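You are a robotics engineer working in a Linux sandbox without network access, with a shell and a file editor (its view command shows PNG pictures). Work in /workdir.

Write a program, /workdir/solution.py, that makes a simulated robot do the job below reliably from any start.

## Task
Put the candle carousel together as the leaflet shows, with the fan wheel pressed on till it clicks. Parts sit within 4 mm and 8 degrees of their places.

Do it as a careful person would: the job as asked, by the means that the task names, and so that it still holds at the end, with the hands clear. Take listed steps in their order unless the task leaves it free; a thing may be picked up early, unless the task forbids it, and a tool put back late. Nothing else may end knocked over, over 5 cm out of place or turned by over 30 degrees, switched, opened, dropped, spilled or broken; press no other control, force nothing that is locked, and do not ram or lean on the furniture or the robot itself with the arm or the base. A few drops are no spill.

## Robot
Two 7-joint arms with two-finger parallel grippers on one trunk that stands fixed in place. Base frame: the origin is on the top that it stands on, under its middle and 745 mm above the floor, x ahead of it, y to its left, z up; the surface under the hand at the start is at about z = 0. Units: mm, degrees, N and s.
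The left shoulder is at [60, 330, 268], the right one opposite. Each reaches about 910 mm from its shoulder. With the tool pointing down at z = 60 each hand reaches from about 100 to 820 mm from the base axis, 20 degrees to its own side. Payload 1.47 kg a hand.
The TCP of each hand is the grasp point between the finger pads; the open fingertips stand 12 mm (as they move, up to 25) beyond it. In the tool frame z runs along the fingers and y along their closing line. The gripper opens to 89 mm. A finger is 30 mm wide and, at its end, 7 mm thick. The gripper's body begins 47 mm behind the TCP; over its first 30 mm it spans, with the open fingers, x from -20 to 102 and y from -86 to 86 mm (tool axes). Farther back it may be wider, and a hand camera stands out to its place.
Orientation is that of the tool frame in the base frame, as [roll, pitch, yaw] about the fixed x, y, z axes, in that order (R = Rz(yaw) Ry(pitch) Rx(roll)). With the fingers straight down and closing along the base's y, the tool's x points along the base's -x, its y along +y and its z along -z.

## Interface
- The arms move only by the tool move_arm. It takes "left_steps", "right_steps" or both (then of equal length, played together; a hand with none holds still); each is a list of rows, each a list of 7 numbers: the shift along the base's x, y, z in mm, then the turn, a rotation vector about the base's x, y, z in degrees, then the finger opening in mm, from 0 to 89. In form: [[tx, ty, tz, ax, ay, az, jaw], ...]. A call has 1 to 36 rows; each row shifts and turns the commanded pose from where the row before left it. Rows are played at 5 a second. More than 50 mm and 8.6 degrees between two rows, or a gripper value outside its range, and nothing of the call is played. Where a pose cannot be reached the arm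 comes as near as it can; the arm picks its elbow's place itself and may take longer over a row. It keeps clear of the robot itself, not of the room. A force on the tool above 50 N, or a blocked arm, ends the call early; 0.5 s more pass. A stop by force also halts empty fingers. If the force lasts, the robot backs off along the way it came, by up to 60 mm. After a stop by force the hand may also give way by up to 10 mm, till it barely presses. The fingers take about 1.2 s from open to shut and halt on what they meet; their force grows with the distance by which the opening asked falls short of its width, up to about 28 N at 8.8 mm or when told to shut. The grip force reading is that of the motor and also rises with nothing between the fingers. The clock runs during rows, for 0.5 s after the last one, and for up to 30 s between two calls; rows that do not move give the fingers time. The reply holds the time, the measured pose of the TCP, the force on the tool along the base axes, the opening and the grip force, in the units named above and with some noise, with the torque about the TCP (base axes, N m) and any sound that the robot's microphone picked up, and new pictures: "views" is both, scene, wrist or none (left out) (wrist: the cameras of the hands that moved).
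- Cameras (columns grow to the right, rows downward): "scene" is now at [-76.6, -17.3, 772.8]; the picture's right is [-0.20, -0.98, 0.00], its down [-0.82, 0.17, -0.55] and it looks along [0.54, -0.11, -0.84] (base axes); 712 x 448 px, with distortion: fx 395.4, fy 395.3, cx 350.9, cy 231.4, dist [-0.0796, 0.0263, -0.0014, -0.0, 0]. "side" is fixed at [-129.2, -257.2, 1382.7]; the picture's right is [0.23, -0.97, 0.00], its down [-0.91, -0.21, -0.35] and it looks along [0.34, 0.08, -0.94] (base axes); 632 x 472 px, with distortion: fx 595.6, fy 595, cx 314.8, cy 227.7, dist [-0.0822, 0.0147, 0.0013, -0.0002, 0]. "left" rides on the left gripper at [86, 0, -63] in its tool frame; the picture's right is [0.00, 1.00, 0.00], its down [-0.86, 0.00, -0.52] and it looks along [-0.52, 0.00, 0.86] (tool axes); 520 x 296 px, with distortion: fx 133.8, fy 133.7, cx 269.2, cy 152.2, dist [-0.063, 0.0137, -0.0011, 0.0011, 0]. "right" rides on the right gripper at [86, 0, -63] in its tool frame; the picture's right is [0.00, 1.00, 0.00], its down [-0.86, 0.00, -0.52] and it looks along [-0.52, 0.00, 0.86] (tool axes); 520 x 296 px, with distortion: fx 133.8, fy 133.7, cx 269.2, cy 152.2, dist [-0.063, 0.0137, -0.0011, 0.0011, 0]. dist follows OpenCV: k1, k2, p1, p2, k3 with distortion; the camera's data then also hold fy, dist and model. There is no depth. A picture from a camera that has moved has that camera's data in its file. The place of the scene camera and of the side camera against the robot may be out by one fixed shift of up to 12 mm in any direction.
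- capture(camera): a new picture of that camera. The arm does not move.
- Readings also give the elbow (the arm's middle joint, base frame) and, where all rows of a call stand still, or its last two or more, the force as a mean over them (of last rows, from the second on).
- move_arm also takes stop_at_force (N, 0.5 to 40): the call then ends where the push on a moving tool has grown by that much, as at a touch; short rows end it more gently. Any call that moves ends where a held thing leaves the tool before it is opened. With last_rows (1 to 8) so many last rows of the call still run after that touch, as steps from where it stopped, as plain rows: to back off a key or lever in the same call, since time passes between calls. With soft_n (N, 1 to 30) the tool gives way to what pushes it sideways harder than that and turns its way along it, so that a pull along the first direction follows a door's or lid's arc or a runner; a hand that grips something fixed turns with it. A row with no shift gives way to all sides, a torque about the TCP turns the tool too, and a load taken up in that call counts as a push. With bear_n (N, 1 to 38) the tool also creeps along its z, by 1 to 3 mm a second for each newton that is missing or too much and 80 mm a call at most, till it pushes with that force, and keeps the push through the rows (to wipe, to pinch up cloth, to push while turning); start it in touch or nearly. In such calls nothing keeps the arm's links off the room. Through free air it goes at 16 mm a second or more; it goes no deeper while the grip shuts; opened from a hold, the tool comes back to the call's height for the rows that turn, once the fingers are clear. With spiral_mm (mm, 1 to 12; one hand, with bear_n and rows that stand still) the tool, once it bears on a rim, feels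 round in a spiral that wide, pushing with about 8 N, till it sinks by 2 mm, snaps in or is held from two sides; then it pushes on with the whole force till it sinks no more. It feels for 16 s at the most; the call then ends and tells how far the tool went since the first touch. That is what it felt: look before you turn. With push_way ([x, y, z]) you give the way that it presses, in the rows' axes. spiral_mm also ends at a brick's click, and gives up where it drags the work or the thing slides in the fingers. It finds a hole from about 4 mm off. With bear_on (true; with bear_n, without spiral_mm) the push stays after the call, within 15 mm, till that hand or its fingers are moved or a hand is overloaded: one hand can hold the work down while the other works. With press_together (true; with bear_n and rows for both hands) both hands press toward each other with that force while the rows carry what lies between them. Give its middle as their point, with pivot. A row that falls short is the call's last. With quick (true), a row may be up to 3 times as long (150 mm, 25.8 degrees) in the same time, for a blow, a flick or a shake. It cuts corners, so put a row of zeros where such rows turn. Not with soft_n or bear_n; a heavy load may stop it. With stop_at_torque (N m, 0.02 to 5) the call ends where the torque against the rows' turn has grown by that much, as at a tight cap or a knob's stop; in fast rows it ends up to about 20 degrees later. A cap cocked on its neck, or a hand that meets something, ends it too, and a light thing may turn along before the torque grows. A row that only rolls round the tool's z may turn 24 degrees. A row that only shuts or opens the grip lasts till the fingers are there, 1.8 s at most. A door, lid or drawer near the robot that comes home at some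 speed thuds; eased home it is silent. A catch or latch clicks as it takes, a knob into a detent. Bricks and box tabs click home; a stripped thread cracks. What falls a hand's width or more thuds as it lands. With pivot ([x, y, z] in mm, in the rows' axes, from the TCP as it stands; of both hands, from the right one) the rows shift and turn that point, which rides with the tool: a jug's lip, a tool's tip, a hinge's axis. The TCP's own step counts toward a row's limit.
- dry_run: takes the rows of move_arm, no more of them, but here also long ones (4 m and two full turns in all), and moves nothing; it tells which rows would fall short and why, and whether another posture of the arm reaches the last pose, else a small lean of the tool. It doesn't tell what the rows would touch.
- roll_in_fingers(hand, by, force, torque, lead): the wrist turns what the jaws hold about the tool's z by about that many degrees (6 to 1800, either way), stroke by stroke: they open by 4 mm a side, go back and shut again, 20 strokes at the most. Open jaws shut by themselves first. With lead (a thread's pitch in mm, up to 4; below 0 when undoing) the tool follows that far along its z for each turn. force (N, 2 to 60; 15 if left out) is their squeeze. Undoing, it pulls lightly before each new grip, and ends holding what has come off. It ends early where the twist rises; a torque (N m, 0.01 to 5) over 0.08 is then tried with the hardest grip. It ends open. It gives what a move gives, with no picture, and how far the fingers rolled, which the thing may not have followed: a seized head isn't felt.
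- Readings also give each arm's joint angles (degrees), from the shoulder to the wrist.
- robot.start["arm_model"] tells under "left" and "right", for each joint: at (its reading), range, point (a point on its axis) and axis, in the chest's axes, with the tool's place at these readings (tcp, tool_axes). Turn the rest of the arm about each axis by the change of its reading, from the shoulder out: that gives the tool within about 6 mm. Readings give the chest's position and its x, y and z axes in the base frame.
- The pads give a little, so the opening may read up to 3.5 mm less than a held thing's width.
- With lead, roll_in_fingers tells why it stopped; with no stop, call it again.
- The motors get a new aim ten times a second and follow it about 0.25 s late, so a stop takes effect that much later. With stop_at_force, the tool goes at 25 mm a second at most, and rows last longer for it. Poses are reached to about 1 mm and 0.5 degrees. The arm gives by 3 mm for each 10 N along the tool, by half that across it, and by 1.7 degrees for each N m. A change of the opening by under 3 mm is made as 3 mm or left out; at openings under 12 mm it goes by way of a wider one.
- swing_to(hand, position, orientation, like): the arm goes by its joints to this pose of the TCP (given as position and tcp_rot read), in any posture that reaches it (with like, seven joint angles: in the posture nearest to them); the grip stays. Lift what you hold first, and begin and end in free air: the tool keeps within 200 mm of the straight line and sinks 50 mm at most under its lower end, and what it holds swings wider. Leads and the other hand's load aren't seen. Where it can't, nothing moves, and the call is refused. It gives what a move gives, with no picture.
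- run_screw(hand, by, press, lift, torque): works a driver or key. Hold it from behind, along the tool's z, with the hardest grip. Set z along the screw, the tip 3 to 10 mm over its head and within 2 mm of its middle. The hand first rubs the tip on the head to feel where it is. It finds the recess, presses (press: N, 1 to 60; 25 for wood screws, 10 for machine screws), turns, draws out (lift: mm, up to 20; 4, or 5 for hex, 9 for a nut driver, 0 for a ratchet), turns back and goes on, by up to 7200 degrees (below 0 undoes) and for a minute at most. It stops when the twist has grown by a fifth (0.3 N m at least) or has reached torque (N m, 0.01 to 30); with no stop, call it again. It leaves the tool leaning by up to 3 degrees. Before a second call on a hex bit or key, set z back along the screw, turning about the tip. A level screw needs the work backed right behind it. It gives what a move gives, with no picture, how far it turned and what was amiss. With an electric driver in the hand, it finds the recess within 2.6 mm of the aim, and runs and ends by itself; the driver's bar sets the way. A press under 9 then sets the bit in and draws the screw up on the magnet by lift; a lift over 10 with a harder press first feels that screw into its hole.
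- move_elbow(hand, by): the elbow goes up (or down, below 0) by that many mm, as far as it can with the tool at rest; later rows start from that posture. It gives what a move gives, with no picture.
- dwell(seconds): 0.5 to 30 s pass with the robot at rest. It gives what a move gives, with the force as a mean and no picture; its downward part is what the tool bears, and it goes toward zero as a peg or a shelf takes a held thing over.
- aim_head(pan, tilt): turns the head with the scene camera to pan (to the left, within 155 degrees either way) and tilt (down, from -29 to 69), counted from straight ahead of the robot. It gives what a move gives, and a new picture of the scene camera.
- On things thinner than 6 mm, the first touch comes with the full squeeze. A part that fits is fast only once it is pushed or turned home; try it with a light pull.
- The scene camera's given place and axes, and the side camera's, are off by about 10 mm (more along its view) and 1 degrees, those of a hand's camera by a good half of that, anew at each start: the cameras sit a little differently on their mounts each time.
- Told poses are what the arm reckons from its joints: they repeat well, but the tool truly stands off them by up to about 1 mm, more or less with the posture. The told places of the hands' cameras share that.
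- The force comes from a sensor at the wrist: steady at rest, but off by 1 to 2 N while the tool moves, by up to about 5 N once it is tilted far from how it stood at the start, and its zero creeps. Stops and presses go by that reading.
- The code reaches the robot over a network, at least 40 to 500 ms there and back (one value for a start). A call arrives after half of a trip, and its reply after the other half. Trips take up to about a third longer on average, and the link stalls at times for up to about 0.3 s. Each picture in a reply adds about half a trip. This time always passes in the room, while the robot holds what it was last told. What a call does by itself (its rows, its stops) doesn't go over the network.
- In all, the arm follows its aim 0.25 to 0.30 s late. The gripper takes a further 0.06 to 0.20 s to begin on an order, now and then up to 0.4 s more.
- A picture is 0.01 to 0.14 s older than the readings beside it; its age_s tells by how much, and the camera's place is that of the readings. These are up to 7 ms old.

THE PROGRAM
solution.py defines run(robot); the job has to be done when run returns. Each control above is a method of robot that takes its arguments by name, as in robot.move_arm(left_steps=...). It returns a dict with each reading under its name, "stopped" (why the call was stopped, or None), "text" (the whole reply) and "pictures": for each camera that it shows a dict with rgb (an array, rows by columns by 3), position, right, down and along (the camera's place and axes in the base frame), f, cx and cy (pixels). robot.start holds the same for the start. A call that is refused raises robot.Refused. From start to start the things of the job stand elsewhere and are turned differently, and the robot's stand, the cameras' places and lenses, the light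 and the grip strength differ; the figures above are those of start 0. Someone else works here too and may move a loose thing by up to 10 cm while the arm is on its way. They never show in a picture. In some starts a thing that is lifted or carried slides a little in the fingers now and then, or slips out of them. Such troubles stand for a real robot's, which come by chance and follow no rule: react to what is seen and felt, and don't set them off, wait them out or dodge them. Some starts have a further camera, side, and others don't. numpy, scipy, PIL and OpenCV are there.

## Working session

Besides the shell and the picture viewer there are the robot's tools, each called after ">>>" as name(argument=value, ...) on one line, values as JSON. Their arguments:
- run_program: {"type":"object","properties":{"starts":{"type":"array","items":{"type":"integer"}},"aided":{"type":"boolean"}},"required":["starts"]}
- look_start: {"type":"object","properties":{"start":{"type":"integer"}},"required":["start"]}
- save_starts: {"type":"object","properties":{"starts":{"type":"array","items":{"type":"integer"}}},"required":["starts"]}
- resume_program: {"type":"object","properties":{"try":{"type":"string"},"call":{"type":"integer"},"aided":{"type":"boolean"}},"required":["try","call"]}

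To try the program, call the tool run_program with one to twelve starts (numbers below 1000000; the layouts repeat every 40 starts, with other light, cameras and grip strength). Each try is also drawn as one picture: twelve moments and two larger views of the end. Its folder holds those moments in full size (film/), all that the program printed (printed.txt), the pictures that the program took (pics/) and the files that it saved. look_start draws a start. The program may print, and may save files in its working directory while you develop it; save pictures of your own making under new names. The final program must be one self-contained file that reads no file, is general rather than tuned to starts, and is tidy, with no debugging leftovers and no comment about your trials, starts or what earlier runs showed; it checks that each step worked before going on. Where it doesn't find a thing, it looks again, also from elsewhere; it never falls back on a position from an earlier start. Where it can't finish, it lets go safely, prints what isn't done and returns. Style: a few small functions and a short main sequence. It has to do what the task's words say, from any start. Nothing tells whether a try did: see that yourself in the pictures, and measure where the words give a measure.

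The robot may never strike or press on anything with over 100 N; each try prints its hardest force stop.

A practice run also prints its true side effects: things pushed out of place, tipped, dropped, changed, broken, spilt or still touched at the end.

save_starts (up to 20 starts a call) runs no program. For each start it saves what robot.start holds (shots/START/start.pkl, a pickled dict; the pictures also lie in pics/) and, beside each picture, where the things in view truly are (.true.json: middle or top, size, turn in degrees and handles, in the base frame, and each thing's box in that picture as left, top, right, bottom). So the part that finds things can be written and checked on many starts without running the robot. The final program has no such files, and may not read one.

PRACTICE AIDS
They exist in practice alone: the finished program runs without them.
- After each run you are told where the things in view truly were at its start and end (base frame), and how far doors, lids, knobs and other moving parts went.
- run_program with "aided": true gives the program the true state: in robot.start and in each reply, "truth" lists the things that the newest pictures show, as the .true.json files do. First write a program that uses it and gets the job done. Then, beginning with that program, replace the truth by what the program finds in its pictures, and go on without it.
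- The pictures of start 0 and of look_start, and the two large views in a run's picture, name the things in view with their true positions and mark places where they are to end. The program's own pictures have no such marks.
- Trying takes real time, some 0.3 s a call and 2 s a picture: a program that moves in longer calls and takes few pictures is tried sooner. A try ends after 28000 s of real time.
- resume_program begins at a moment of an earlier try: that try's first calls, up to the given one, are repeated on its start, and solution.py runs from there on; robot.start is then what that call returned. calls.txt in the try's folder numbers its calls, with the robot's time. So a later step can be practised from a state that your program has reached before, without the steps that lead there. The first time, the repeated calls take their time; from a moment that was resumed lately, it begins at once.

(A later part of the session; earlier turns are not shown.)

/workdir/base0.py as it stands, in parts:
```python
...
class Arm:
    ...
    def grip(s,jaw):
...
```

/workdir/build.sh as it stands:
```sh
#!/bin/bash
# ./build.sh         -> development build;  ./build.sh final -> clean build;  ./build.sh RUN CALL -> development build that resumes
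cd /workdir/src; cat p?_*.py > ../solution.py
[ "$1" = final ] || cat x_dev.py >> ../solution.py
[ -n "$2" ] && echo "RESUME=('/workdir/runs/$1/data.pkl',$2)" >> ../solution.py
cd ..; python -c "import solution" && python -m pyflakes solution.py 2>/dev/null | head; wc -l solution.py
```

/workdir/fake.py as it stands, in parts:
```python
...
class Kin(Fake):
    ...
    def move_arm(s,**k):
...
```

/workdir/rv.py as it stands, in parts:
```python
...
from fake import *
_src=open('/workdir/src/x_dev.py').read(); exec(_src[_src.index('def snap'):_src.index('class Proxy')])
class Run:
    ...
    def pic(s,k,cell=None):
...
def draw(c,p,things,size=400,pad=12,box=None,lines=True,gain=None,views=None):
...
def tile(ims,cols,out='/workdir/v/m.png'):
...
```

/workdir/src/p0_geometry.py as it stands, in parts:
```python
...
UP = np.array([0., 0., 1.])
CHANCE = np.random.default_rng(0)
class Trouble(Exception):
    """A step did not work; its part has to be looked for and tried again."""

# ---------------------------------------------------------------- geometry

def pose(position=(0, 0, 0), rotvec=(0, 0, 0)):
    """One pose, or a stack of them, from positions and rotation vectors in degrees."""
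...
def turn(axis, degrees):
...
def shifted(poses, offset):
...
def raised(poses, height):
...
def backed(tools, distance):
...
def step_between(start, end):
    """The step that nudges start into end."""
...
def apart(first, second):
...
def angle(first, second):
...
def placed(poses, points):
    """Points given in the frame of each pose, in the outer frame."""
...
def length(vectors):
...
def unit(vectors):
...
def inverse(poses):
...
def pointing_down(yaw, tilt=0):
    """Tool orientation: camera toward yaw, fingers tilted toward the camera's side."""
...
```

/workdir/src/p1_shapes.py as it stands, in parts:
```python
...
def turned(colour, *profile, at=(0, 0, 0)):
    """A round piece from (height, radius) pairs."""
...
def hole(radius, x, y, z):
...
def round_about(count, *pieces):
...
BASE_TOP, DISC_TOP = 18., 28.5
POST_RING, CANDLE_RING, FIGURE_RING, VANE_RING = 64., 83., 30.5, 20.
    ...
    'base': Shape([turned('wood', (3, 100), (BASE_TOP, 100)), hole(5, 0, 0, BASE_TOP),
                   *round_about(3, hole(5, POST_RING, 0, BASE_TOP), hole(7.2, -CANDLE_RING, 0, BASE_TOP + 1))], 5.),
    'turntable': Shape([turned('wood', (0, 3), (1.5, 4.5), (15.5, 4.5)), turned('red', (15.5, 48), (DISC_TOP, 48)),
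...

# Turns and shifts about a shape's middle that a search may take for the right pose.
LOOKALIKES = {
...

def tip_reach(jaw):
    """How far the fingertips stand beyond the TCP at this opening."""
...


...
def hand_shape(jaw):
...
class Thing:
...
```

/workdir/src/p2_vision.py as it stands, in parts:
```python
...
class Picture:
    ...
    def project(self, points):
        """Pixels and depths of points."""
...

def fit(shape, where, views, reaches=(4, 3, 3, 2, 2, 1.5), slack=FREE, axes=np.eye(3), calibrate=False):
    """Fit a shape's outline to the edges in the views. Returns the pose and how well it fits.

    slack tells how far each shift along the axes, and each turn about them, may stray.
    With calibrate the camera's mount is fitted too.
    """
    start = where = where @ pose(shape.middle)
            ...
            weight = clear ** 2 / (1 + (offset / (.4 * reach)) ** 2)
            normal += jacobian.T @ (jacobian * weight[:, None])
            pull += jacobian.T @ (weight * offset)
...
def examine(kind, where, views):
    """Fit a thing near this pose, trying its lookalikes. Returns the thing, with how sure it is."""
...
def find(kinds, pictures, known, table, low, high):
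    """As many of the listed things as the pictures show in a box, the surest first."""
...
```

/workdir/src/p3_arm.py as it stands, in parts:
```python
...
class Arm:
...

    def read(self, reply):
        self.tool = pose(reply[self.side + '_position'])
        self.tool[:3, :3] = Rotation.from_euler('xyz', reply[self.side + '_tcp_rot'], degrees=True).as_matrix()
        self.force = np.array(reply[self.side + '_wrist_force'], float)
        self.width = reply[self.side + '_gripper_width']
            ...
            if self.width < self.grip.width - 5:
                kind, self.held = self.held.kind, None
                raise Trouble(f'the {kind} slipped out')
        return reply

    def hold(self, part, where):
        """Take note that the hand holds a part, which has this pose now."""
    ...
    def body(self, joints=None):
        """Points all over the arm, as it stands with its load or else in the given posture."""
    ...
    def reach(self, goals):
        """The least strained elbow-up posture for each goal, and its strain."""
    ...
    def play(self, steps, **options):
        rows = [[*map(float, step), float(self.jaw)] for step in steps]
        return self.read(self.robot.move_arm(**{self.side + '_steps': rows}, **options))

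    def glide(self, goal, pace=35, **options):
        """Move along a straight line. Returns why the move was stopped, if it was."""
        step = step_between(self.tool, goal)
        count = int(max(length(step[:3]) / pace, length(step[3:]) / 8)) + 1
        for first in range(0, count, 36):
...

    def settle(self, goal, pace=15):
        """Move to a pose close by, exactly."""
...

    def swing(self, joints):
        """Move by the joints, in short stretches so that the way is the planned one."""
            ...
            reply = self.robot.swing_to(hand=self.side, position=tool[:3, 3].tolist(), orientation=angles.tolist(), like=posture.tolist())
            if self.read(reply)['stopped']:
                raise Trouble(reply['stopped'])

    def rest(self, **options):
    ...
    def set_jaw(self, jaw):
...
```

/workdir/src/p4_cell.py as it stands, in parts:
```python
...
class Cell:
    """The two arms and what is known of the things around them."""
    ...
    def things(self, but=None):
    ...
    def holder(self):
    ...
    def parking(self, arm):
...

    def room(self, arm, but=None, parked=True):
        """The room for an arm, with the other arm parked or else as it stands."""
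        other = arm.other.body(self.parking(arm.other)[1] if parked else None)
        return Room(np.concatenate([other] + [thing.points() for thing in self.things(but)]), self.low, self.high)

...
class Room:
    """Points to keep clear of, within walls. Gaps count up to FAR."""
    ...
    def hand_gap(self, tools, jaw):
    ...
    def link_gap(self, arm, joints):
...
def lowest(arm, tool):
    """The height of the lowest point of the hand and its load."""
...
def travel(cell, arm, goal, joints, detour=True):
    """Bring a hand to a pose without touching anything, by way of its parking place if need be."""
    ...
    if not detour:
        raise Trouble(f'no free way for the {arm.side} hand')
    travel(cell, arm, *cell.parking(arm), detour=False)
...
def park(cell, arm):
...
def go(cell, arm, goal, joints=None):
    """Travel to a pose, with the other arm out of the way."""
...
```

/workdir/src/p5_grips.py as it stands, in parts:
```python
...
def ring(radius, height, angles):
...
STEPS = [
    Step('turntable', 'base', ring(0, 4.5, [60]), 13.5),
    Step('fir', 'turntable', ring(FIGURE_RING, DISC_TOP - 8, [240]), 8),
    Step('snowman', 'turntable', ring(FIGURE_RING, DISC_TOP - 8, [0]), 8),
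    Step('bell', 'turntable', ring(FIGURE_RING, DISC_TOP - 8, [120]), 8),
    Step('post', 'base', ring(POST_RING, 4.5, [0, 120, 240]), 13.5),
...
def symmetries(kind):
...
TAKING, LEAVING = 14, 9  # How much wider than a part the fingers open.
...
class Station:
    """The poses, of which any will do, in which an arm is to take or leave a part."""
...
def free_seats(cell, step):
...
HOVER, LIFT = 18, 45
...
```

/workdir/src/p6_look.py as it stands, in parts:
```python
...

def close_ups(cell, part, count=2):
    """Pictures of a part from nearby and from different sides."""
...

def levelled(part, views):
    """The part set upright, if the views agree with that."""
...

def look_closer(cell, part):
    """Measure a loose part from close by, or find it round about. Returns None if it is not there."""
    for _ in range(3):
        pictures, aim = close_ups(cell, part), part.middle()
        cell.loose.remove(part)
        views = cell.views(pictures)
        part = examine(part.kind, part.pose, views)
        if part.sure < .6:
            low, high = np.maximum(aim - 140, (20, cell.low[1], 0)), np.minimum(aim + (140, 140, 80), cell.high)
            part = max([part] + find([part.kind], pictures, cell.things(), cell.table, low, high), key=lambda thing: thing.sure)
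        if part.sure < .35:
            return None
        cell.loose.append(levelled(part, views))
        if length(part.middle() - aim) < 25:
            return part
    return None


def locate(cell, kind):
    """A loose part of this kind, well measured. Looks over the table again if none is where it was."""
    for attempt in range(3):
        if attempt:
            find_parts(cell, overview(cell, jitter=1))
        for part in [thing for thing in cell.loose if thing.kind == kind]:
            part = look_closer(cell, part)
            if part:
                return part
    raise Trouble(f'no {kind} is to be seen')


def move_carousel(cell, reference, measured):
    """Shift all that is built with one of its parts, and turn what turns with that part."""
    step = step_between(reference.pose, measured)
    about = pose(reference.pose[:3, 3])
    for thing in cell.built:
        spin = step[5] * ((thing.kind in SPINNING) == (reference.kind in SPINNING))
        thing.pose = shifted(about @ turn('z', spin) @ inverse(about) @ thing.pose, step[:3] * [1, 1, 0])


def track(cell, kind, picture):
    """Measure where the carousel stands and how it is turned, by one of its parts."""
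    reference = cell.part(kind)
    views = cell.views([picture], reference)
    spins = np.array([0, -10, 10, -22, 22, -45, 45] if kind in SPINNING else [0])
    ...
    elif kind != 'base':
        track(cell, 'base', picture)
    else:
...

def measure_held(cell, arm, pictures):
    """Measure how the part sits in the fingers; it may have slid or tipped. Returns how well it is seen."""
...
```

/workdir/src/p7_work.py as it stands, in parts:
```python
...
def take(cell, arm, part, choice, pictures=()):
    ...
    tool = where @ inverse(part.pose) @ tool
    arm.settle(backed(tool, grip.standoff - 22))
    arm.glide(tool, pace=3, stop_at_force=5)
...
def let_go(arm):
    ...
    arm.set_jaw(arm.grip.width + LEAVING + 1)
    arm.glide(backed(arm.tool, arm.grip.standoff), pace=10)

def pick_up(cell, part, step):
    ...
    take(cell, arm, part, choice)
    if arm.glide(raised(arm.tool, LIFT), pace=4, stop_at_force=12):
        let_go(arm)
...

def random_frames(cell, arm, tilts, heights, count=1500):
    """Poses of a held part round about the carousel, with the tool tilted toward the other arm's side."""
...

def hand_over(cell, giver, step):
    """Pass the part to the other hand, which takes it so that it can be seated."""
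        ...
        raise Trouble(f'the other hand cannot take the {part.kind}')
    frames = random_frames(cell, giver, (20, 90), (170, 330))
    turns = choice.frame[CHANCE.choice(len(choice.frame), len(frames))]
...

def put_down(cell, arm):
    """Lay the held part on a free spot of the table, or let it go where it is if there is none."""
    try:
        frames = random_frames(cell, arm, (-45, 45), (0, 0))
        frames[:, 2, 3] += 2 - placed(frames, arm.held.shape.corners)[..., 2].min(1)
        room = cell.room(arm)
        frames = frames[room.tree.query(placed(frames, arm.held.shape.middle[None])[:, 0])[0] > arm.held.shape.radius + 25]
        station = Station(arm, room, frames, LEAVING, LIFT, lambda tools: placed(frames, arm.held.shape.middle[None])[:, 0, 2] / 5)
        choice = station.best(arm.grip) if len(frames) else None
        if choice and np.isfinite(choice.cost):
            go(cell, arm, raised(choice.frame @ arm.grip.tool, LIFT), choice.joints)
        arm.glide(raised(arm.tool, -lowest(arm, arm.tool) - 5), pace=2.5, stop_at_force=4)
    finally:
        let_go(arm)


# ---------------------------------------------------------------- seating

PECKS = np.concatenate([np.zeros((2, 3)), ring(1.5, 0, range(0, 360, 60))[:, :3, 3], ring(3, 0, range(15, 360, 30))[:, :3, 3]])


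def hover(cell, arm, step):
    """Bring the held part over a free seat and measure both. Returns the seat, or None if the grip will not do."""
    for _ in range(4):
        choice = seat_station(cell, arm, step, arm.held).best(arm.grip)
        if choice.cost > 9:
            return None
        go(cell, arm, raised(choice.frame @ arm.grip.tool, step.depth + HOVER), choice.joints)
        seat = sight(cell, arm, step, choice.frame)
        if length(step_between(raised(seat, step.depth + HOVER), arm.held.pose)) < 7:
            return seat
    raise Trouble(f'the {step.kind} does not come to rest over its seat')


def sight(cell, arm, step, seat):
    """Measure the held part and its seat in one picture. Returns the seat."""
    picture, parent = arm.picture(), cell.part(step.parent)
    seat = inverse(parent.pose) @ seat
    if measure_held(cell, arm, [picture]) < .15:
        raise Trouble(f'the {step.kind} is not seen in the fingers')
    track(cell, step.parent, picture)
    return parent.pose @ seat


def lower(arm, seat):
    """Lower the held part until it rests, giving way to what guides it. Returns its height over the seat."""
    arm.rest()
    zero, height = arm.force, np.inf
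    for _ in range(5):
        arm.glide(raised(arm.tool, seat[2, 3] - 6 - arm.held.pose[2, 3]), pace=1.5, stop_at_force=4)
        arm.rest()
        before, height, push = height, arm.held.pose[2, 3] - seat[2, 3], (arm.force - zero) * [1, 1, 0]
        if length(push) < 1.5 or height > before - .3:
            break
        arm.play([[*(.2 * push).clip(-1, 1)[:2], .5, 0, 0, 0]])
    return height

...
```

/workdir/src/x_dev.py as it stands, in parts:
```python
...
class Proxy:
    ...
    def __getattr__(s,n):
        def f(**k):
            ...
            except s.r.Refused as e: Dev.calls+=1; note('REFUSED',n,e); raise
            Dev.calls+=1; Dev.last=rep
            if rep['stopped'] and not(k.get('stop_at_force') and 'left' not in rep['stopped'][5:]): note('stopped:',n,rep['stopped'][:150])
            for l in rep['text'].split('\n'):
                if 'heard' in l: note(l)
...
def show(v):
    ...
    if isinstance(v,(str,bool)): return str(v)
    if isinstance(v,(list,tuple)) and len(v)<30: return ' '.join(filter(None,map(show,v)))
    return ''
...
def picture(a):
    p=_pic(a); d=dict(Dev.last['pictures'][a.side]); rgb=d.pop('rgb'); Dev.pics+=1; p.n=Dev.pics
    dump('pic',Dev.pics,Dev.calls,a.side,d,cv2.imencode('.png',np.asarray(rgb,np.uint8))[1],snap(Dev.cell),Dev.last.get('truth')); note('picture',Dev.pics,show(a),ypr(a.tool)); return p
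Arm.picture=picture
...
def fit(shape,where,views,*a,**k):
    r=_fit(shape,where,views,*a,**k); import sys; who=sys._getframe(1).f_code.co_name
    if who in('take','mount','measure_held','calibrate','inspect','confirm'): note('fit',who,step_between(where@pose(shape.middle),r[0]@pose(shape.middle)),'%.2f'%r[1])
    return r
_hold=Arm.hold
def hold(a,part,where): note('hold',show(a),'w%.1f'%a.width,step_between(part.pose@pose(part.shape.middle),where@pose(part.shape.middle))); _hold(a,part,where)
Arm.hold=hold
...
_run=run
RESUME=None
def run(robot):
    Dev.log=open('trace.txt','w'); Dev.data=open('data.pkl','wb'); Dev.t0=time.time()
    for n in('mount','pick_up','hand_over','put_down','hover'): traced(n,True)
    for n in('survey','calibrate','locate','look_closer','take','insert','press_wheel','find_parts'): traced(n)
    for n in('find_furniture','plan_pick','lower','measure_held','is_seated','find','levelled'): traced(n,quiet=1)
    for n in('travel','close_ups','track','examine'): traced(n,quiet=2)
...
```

```bash
cd /workdir; export OMP_NUM_THREADS=1; cp -r src v/src_017; python - <<'E'
import re
def sub(f,a,b):
    s=open(f).read(); assert s.count(a)==1,(f,a,s.count(a)); open(f,'w').write(s.replace(a,b))
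def between(f,a,b,new):
    s=open(f).read(); i=s.index(a); j=s.index(b,i) if b else len(s); open(f,'w').write(s[:i]+new+s[j:])
f='src/p1_shapes.py'
sub(f,"""*round_about(3, hole(5, POST_RING, 0, BASE_TOP), hole(7.2, -CANDLE_RING, 0, BASE_TOP + 1))], 5.),""",
"""*round_about(3, hole(5, POST_RING, 0, BASE_TOP), turned('gold', (1, 13), at=(-CANDLE_RING, 0, BASE_TOP)),
                                hole(7.2, -CANDLE_RING, 0, BASE_TOP + 1))], 5.),""")
f='src/p2_vision.py'
sub(f,"axes=np.eye(3), calibrate=False):","axes=np.eye(3), calibrate=False, near=None):")
sub(f,"    With calibrate the camera's mount is fitted too.\n","    With calibrate the camera's mount is fitted too. With near, the edges next to that point count most.\n")
sub(f,"""            normal += jacobian.T""","""            if near is not None:
                spread = 200 + length(points - near) ** 2
                weight *= (spread.min() / spread) ** 2
            normal += jacobian.T""")
f='src/p3_arm.py'
sub(f,"""    def read(self, reply):
""","""    def read(self, reply, aim=np.eye(4)):
        \"\"\"Take in a reply. The hand's aim is steadier than its reading, so moves start from it where the two agree.\"\"\"
""")
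sub(f,"""        self.force = np""","""        self.aim = aim if length(step_between(aim, self.tool)) < 1.3 and not reply['stopped'] else self.tool
        self.force = np""")
sub(f,"""                kind, self.held = self.held.kind, None
                raise Trouble(f'the {kind} slipped out')""","""                part, self.held = self.held, None
                part.pose = raised(part.pose, -part.points()[:, 2].min())
                raise Trouble(f'the {part.kind} slipped out')""")
sub(f,"""        return self.read(self.robot.move_arm(**{self.side + '_steps': rows}, **options))""",
"""        reply = self.robot.move_arm(**{self.side + '_steps': rows}, **options)
        return self.read(reply, functools.reduce(nudged, np.array(steps), self.aim))""")
sub(f,"step = step_between(self.tool, goal)\n        count","step = step_between(self.aim, goal)\n        count")
between(f,"    def settle(","    def swing(",'''    def approach(self, goal):
        """Move slowly to a pose close by that has to be reached."""
        for _ in range(2):
            if not self.glide(goal, pace=12) and apart(self.tool, goal) < 1.3:
                return
        if apart(self.tool, goal) > 2.5:
            raise Trouble(f'the {self.side} hand did not get to its place')

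''')
sub(f,"if self.read(reply)['stopped']:","if self.read(reply, tool)['stopped']:")
f='src/p4_cell.py'
sub(f,'''    def room(self, arm, but=None, parked=True):
        """The room for an arm, with the other arm parked or else as it stands."""
        other = arm.other.body(self.parking(arm.other)[1] if parked else None)
        return Room(np.concatenate([other] + [thing.points() for thing in self.things(but)]), self.low, self.high)''',
'''    def room(self, arm, but=None, parked=True, extra=()):
        """The room for an arm, with the other arm parked or else as it stands."""
        other = arm.other.body(self.parking(arm.other)[1] if parked else None)
        return Room(np.concatenate([other, *extra] + [thing.points() for thing in self.things(but)]), self.low, self.high)''')
f='src/p6_look.py'
between(f,"def close_ups(","def levelled(",'''def vantages(arm, room, spots, distance, liked):
    """Poses for a close look at some spots: the tools, their postures, their costs and their directions from there."""
    middle = (spots.min(0) + spots.max(0)) / 2
    yaw, tilt, far = np.array(list(itertools.product(range(0, 360, 20), (liked, liked + 20, liked + 40), (1, 1.35, 1.9)))).T
    tools = pose(middle) @ pointing_down(yaw + CHANCE.uniform(0, 20), tilt) @ pose(np.outer(far * distance, (.276, 0, -.961)) - EYE)
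    eyes = placed(tools, EYE[None])
    rays = spots + unit(eyes - spots) * np.arange(12, 140, 4)[:, None, None, None]
    hidden = (room.tree.query(rays, distance_upper_bound=3)[0] < 3).any(0).mean(1)
    joints, strain = arm.reach(tools)
    free = np.minimum(room.hand_gap(tools, arm.width), room.link_gap(arm, joints)) > 20
    costs = np.where(free, 3 * far + 6 * hidden + (tilt - liked) / 40 + strain / 20, np.inf)
    return tools, joints, costs, unit(eyes[:, 0] - middle)


def visit(cell, arm, tools, joints, costs):
    """Travel to the cheapest of these poses that there is a way to. Returns its number, or None."""
    for best in np.argsort(costs)[:min(5, np.isfinite(costs).sum())]:
        try:
            travel(cell, arm, tools[best], joints[best])
            return best
        except NoWay:
            continue
    return None


def close_ups(cell, part, count=2):
    """Pictures of a part from nearby and from different sides."""
    arm = cell.arms[int(part.middle()[1] < cell.middle())]
    park(cell, arm.other)
    tools, joints, costs, sides = vantages(arm, cell.room(arm), CHANCE.choice(part.points(), 30), 1.2 * part.shape.radius + 105, -30)
    pictures = []
    while len(pictures) < count and (best := visit(cell, arm, tools, joints, costs)) is not None:
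        pictures.append(arm.picture())
        costs = costs + 6 * (1 - angle(sides, sides[best]) / 70).clip(0)
    if not pictures:
        raise Trouble(f'there is no room to look at the {part.kind}')
    return pictures


def watchers(cell, arm, mouth, seated):
    """Bring the other hand's camera beside a seat, out of the way of the work. Returns the arms that see the seat."""
    points = arm.held.points()
    spots = np.r_[CHANCE.choice(points[points[:, 2] < points[:, 2].min() + 45], 24), mouth + CHANCE.normal((0, 0, 3), (3, 3, 0), (12, 3))]
    swept = [placed(tool, hand_shape(round(arm.width + LEAVING)).skin) for tool in (seated, backed(seated, arm.grip.standoff))]
    room = cell.room(arm.other, parked=False, extra=swept)
    tools, joints, costs, sides = vantages(arm.other, room, spots, 150, -60)
    placed_well = visit(cell, arm.other, tools, joints, costs - 4 * abs(sides @ arm.tool[:3, 1])) is not None
    return [arm, arm.other] if placed_well else [arm]


''')
between(f,"def look_closer(","def move_carousel(",'''def look_closer(cell, part):
    """Measure a loose part from close by, or find it round about. Returns None if it is not there."""
    for _ in range(3):
        pictures, aim = close_ups(cell, part), part.middle()
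        cell.loose.remove(part)
        views, kinds = cell.views(pictures), wanted(cell, part.kind)
        offers = [examine(kind, part.pose, views) for kind in kinds]
        if max(offer.sure for offer in offers) < .55:
            low, high = np.maximum(aim * (1, 1, 0) - 140, (20, cell.low[1], 0)), np.minimum(aim + (140, 140, 80), cell.high)
            offers += find(kinds, pictures, cell.things(), cell.table, low, high)
        part = max(offers, key=lambda offer: offer.sure)
        if part.sure < .35:
            return None
        cell.loose.append(levelled(part, views))
        if length(part.middle() - aim) < 25:
            return part
    return None


def wanted(cell, kind):
    """This kind, and the one that may be taken for it while that is still loose."""
    return [kind] + [twin for twin in TWINS if kind in TWINS and twin != kind and all(thing.kind != twin for thing in cell.built)]


def locate(cell, kind):
    """A loose part of this kind, well measured. Looks over the table again if none is where it was."""
    for attempt in range(3):
        if attempt:
            find_parts(cell, overview(cell, jitter=1))
        for part in [thing for each in wanted(cell, kind) for thing in cell.loose if thing.kind == each]:
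            part = look_closer(cell, part)
            if part and part.kind == kind:
                return part
    raise Trouble(f'no {kind} is to be seen')


''')
sub(f,"def track(cell, kind, picture):","def track(cell, kind, pictures):")
sub(f,"views = cell.views([picture], reference)","views = cell.views(pictures, reference)")
sub(f,"track(cell, 'base', picture)","track(cell, 'base', pictures)")
between(f,"def measure_held(",None,'''def register(cell, picture, thing, spot):
    """Correct a picture's place, so that it shows a thing round a spot just where the thing is taken to be."""
    where, _ = fit(thing.shape, thing.pose, cell.views([picture], thing), (3, 2, 1.5, 1.5), (2, 2, .01, .01, .01, .01), near=spot)
    picture.told, picture.tool = shifted([picture.told, picture.tool], thing.pose[:3, 3] - where[:3, 3])


def measure_held(cell, arm, pictures):
    """Measure how the part sits in the fingers. Only a second camera can tell whether it has slid or tipped."""
    part, views, axes = arm.held, cell.views(pictures, arm.held), arm.tool[:3, :3]
    if len(views) == 1:
        fits = [fit(part.shape, part.pose, views, (3, 2, 1.5), (.5, 1, .1, .1, .1, .1), axes)]
    else:
        pad = arm.tool @ pose((0, 0, 15))
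        slips = [pad @ turn('y', tip) @ inverse(pad) @ raised(part.pose, -slide) for slide in (0, 8) for tip in (0, -14, 14, -30, 30)]
        fits = [fit(part.shape, slip, views, (5, 4, 3, 2, 2, 1.5), (3, 2, 3, .7, 2, .7), axes) for slip in slips]
    scores = np.array([np.mean([fit(part.shape, where, [view], (1.5,))[1] for view in views]) for where, _ in fits])
    where, score = fits[np.argmax(scores + .05 * (np.arange(len(fits)) == 0))]
    if score > .15:
        arm.hold(part, where)
    return score
''')
sub('src/p1_shapes.py',"# Turns and shifts about","TWINS = 'bell', 'finial'  # These look alike from afar.\n\n# Turns and shifts about")
sub('src/p1_shapes.py',"def tip_reach(jaw):","EYE = np.array([86., 0, -63])  # The hand camera's place in the tool frame.\n\n\ndef tip_reach(jaw):")
sub('src/p0_geometry.py',"\n\n# ---------------------------------------------------------------- geometry",'\n\nclass NoWay(Trouble):\n    """No free way leads a hand to its goal."""\n\n\n# ---------------------------------------------------------------- geometry')
sub('src/p4_cell.py',"raise Trouble(f'no free way","raise NoWay(f'no free way")
f='src/p7_work.py'
sub(f,"arm.settle(backed(tool, grip.standoff - 22))","arm.approach(backed(tool, grip.standoff - 22))")
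sub(f,"arm.glide(backed(arm.tool, arm.grip.standoff), pace=10)","arm.glide(backed(arm.aim, arm.grip.standoff), pace=10)")
sub(f,"if arm.glide(raised(arm.tool, LIFT), pace=4","if arm.glide(raised(arm.aim, LIFT), pace=4")
between(f,"# ---------------------------------------------------------------- seating",None,'''# ---------------------------------------------------------------- seating

def pecks(*rings):
    """Offsets at which to feel for a hole: the middle, then rings given by radius and count."""
    return np.concatenate([np.zeros((1, 3))] + [ring(radius, 0, np.arange(count) * 360 / count)[:, :3, 3] for radius, count in rings])


def hover(cell, arm, step):
    """Bring the held part over a free seat and measure both. Returns the seat and the arms that see it, or None if the grip will not do."""
    for _ in range(4):
        choice = seat_station(cell, arm, step, arm.held).best(arm.grip)
        if choice.cost > 9:
            return None
        seated = choice.frame @ arm.grip.tool
        go(cell, arm, raised(seated, step.depth + HOVER), choice.joints)
        arms = watchers(cell, arm, raised(choice.frame, step.depth)[:3, 3], seated)
        seat = sight(cell, arms, step, choice.frame)
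        if length(step_between(raised(seat, step.depth + HOVER), arm.held.pose)) < 8:
            return seat, arms
    raise Trouble(f'the {step.kind} does not come to rest over its seat')


def sight(cell, arms, step, seat):
    """Measure the first arm's part against its seat. Returns the seat."""
    pictures, parent = [arm.picture() for arm in arms], cell.part(step.parent)
    seat = inverse(parent.pose) @ seat
    track(cell, step.parent, pictures)
    seat = parent.pose @ seat
    for picture in pictures:
        register(cell, picture, parent, raised(seat, step.depth)[:3, 3])
    if measure_held(cell, arms[0], pictures) < .15:
        raise Trouble(f'the {step.kind} is not seen in the fingers')
    return seat


def lower(arm, seat, depth):
    """Lower the held part from over the rim till it rests; once it is in, give way to the hole. Returns its height over the seat."""
    arm.glide(raised(arm.aim, -depth - 7), pace=1, stop_at_force=3)
    if 1.5 < arm.held.pose[2, 3] - seat[2, 3] < depth - .7:
        arm.play(np.zeros((12, 6)), bear_n=5, soft_n=1.5, push_way=[0, 0, -1])
    return arm.held.pose[2, 3] - seat[2, 3]


def insert(cell, arms, step, seat):
    """Feel the held part into its seat, with a new look whenever some pecks have failed."""
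    arm = arms[0]
    for offsets in (pecks(), pecks((1.4, 6)), pecks((1.4, 6), (2.7, 12))):
        for offset in offsets:
            above = shifted(seat, offset + (step.depth + 4) * UP) @ arm.grip.tool
            arm.approach(above)
            if lower(arm, seat, step.depth) < min(step.depth / 2 - 1, 4):
                return
            arm.glide(raised(arm.aim, above[2, 3] - arm.aim[2, 3]), pace=10)
        arm.glide(raised(seat, step.depth + HOVER) @ arm.grip.tool)
        seat = sight(cell, arms, step, seat)
    raise Trouble(f'the {step.kind} does not go in')


def is_seated(cell, part, step):
    """Count a part as built if it sits in one of its seats."""
    middle = pose(part.shape.middle)
    for seat in free_seats(cell, step):
        errors = step_between(seat @ symmetries(step.kind) @ middle, part.pose @ middle)
        if ((length(errors[:, :3]) < 3.5) & (length(errors[:, 3:5]) < 6) & (abs(errors[:, 5]) < 8)).any():
            cell.loose.remove(part)
            cell.built.append(Thing(part.kind, seat))
            return True
    return False


def confirm(cell, arms, step, part):
    """Look at a part that was just let go. If it is not clearly seated, it is the next to get a closer look."""
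    pictures = [arm.picture() for arm in arms]
    track(cell, step.parent, pictures)
    cell.loose.remove(part)
    views = cell.views(pictures)
    seen = levelled(examine(part.kind, part.pose, views), views)
    cell.loose.insert(0, seen)
    if not (len(arms) > 1 and seen.sure > .4 and is_seated(cell, seen, step)):
        cell.loose[0] = part


def mount(cell, step):
    """One go at putting a part into its place, from wherever the last go has left things."""
    if not cell.holder():
        part = locate(cell, step.kind)
        if is_seated(cell, part, step):
            return
        pick_up(cell, part, step)
    for _ in range(3):
        arm, part = cell.holder(), cell.holder().held
        if ready := hover(cell, arm, step):
            seat, arms = ready
            insert(cell, arms, step, seat)
            let_go(arm)
            return confirm(cell, arms, step, part)
        hand_over(cell, arm, step)
    raise Trouble(f'no hand can seat the {step.kind}')


def press_wheel(cell):
    """Press on the hub with shut fingers until the wheel clicks."""
    arm = cell.arms[int(cell.part('wheel').pose[1, 3] < cell.middle())]
    on_hub = pointing_down(-90 * arm.sign) @ pose((0, 0, -tip_reach(0)))
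    go(cell, arm, shifted(on_hub, cell.part('wheel').pose[:3, 3] + 40 * UP))
    arm.set_jaw(0)
    track(cell, 'wheel', [arm.picture()])
    hub = shifted(on_hub, cell.part('wheel').pose[:3, 3])
    arm.approach(raised(hub, 8))
    arm.rest()
    zero, clicks = arm.force, arm.clicks
    arm.glide(raised(hub, -5), pace=1.5, stop_at_force=4)
    for _ in range(30):
        if arm.clicks > clicks or (arm.force - zero)[2] > 38:
            break
        drift = .6 * step_between(arm.tool, hub)[:2]
        arm.play([[*drift, -1.5, 0, 0, 0], np.zeros(6), np.zeros(6)])
    arm.glide(raised(hub, 15), pace=3)
    arm.glide(raised(hub, 50))
    if arm.clicks == clicks:
        raise Trouble('the wheel did not click')


# ---------------------------------------------------------------- the job

def attempt(action, *arguments):
    """Carry out an action. Returns whether it worked."""
    try:
        action(*arguments)
    except Trouble as trouble:
        print('Trouble:', trouble)
        return False
    return True


def assemble(cell, step):
    """Do one step of the leaflet. A part that gives trouble twice is put down and taken anew."""
    troubles = 0
    for _ in range(2 * len(step.seats) + 10):
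        if not free_seats(cell, step):
            return step.kind != 'wheel' or any(attempt(press_wheel, cell) for _ in range(3))
        troubles = 0 if attempt(mount, cell, step) or not cell.holder() else troubles + 1
        if troubles > 1:
            attempt(put_down, cell, cell.holder())
    return False


def run(robot):
    cell = Cell(robot)
    steps = list(STEPS)
    if attempt(survey, cell):
        while steps and assemble(cell, steps[0]):
            steps.pop(0)
    if cell.holder():
        attempt(put_down, cell, cell.holder())
    for arm in cell.arms:
        attempt(park, cell, arm)
    print('Not done: ' + ', '.join(step.kind for step in steps) if steps else 'The carousel is complete.')
''')
between(f,"def put_down(","# ---------------------------------------------------------------- seating",'''def put_down(cell, arm):
    """Lay the held part on a free spot of the table, or lower it where it is if there is none."""
    shape, room = arm.held.shape, cell.room(arm)
    try:
        frames = random_frames(cell, arm, (-45, 45), (100, cell.low[1] + 150, 0), (500, cell.high[1] - 150, 0))
        frames[:, 2, 3] += 2 - placed(frames, shape.corners)[..., 2].min(1)
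        middles = placed(frames, shape.middle[None])[:, 0]
        costs = middles[:, 2] / 10 + (shape.radius + 60 - room.tree.query(middles)[0]).clip(0) / 10 + abs(middles[:, 0] - 300) / 100
        choice = Station(arm, room, frames, LEAVING, LIFT, lambda tools: costs).best(arm.grip)
        if np.isfinite(choice.cost):
            go(cell, arm, raised(choice.frame @ arm.grip.tool, LIFT), choice.joints)
        arm.glide(raised(arm.tool, -lowest(arm, arm.tool) - 5), pace=2.5, stop_at_force=4)
    finally:
        let_go(arm)


''')
between(f,"def random_frames(","def hand_over(",'''def random_frames(cell, arm, tilts, low, high, count=1500):
    """Poses of a held part with the tool in a box, tilted toward the other arm's side."""
    bearing, tilt, yaw = CHANCE.uniform((-130, tilts[0], 0), (-50, tilts[1], 360), (count, 3)).T
    tools = pose(CHANCE.uniform(low, high, (count, 3))) @ turn('z', arm.sign * bearing) @ turn('y', -tilt) @ pointing_down(yaw)
    return tools @ inverse(arm.grip.tool)


''')
sub(f,"random_frames(cell, giver, (20, 90), (170, 330))","random_frames(cell, giver, (20, 90), (200, cell.middle() - 330, 170), (480, cell.middle() + 330, 330))")
s=open(f).read().replace("random_frames(cell, ","random_frames("); open(f,'w').write(s)
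E
python - <<'E'
import os; os.chdir('/workdir')
from rv import *
ims=[]
for name,ks in(('017_start1',(13,17,118)),('017_start0',(13,16,20))):
  R=Run(name); c0=R.cell(R.states[0][4])
  for k in ks:
    c,p=R.pic(k,c0); b=c0.part('base'); h=placed(b.pose,ring(83,19,[60,180,300])[:,:3,3]); px,d=p.project(h); u=px[np.argmin(d)]
    ims.append(draw(c0,p,[b],300,pad=0,box=[u-25,u+25]))
tile(ims,3)
E
```

```text
(no output)
```

View /workdir/v/m.png

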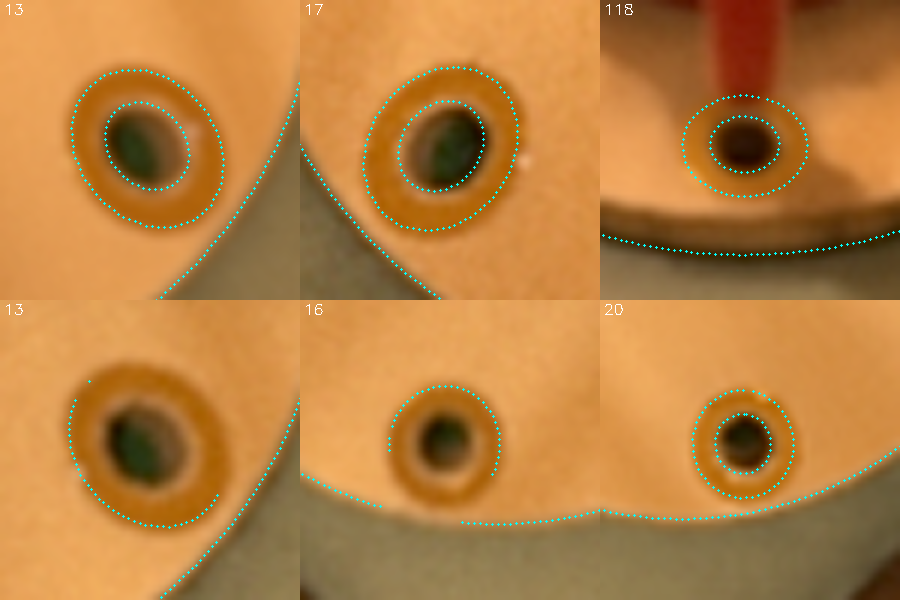

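```bash
cd /workdir; export OMP_NUM_THREADS=1; python - <<'E'
def sub(f,a,b):
    s=open(f).read(); assert s.count(a)==1,(f,a,s.count(a)); open(f,'w').write(s.replace(a,b))
sub('src/p1_shapes.py',"turned('gold', (1, 13), at","turned('gold', (.9, 13.3), at")
f='src/x_dev.py'
sub(f,"note('picture',Dev.pics,show(a),ypr(a.tool)); return p","note('picture',Dev.pics,show(a),ypr(a.tool),versus()); return p\n"+'''def versus():
    a=Dev.cell.holder()
    if not a or not Dev.last.get('truth'): return ''
    mid=placed(a.held.pose,np.array([[-12*(a.held.kind=='crown'),0,0]])+a.held.shape.middle)[0]
    ts=sorted([t for t in Dev.last['truth'] if a.held.kind in t['name']],key=lambda t:length(t['centre']-mid))
    return 'TRUTH %s tilt %d/%.0f'%((ts[0]['centre']-mid)@a.tool[:3,:3],ts[0]['tilt'],angle(a.held.pose[:3,2],UP)) if ts and a.held.kind!='crown' and length(ts[0]['centre']-mid)<40 else \'\'''')
sub(f,"if who in('take','mount','measure_held','calibrate','inspect','confirm')","if who in('take','register','calibrate')")
sub(f,"note('hold',show(a),'w%.1f'%a.width,step_between(part.pose@pose(part.shape.middle),where@pose(part.shape.middle))); _hold(a,part,where)",
"s=step_between(part.pose@pose(part.shape.middle),where@pose(part.shape.middle)); _hold(a,part,where); note('hold',show(a),'w%.1f'%a.width,(s.reshape(2,3)@a.tool[:3,:3]).ravel(),versus())")
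sub(f,"for n in('mount','pick_up','hand_over','put_down','hover')","for n in('mount','pick_up','hand_over','put_down','hover','press_wheel')")
sub(f,"'insert','press_wheel','find_parts')","'insert','confirm','find_parts')")
sub(f,"'find','levelled')","'find','levelled','watchers')")
sub(f,"            Dev.calls+=1; Dev.last=rep\n","            Dev.calls+=1; Dev.last=rep\n            if time.time()-Dev.t0>CAP: raise RuntimeError('out of time')\n")
sub(f,"RESUME=None","RESUME=None; CAP=2400")
sub(f,"return ' '.join(filter(None,map(show,v)))","return ' '.join(filter(None,map(show,v[-3:] if len(v)>5 and isinstance(v[0],Thing) and v[0].kind=='robot' else v)))")
E
cat > tr.sh <<'E'
#!/bin/bash
# compact trace
grep -vE "stopped: move_arm stopped in row [0-9]+ \((left|right) hand\): the force on the tool changed|  locate|pick_up|  take |look_closer|is_seated.*False|^ *[0-9]+ +[0-9]+ +-> |  hover|  insert|  confirm|picture [^T]*$" runs/$1/trace.txt | sed -E 's/ +/ /g; s/\[ /[/g; s/plan_pick [a-z]+\[[^]]*\] s[0-9.]+ [a-z]+/plan/; s/lower ([LR]) \[[^]]*\] [0-9.]*/lower/; s/(picture [0-9]+ [LR]) \[[^]]*\]/\1/; s/levelled .*->/seen/; s/find ([a-z ]*).*->/find \1->/; s/watchers ([LR]) [^-]*(-[0-9][^-]*)*->/watchers/; s/is_seated .*-> True/SEATED/; s/ -0\./ 0./g' | cut -c1-150
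E
./build.sh
```

```text
1647 solution.py
```

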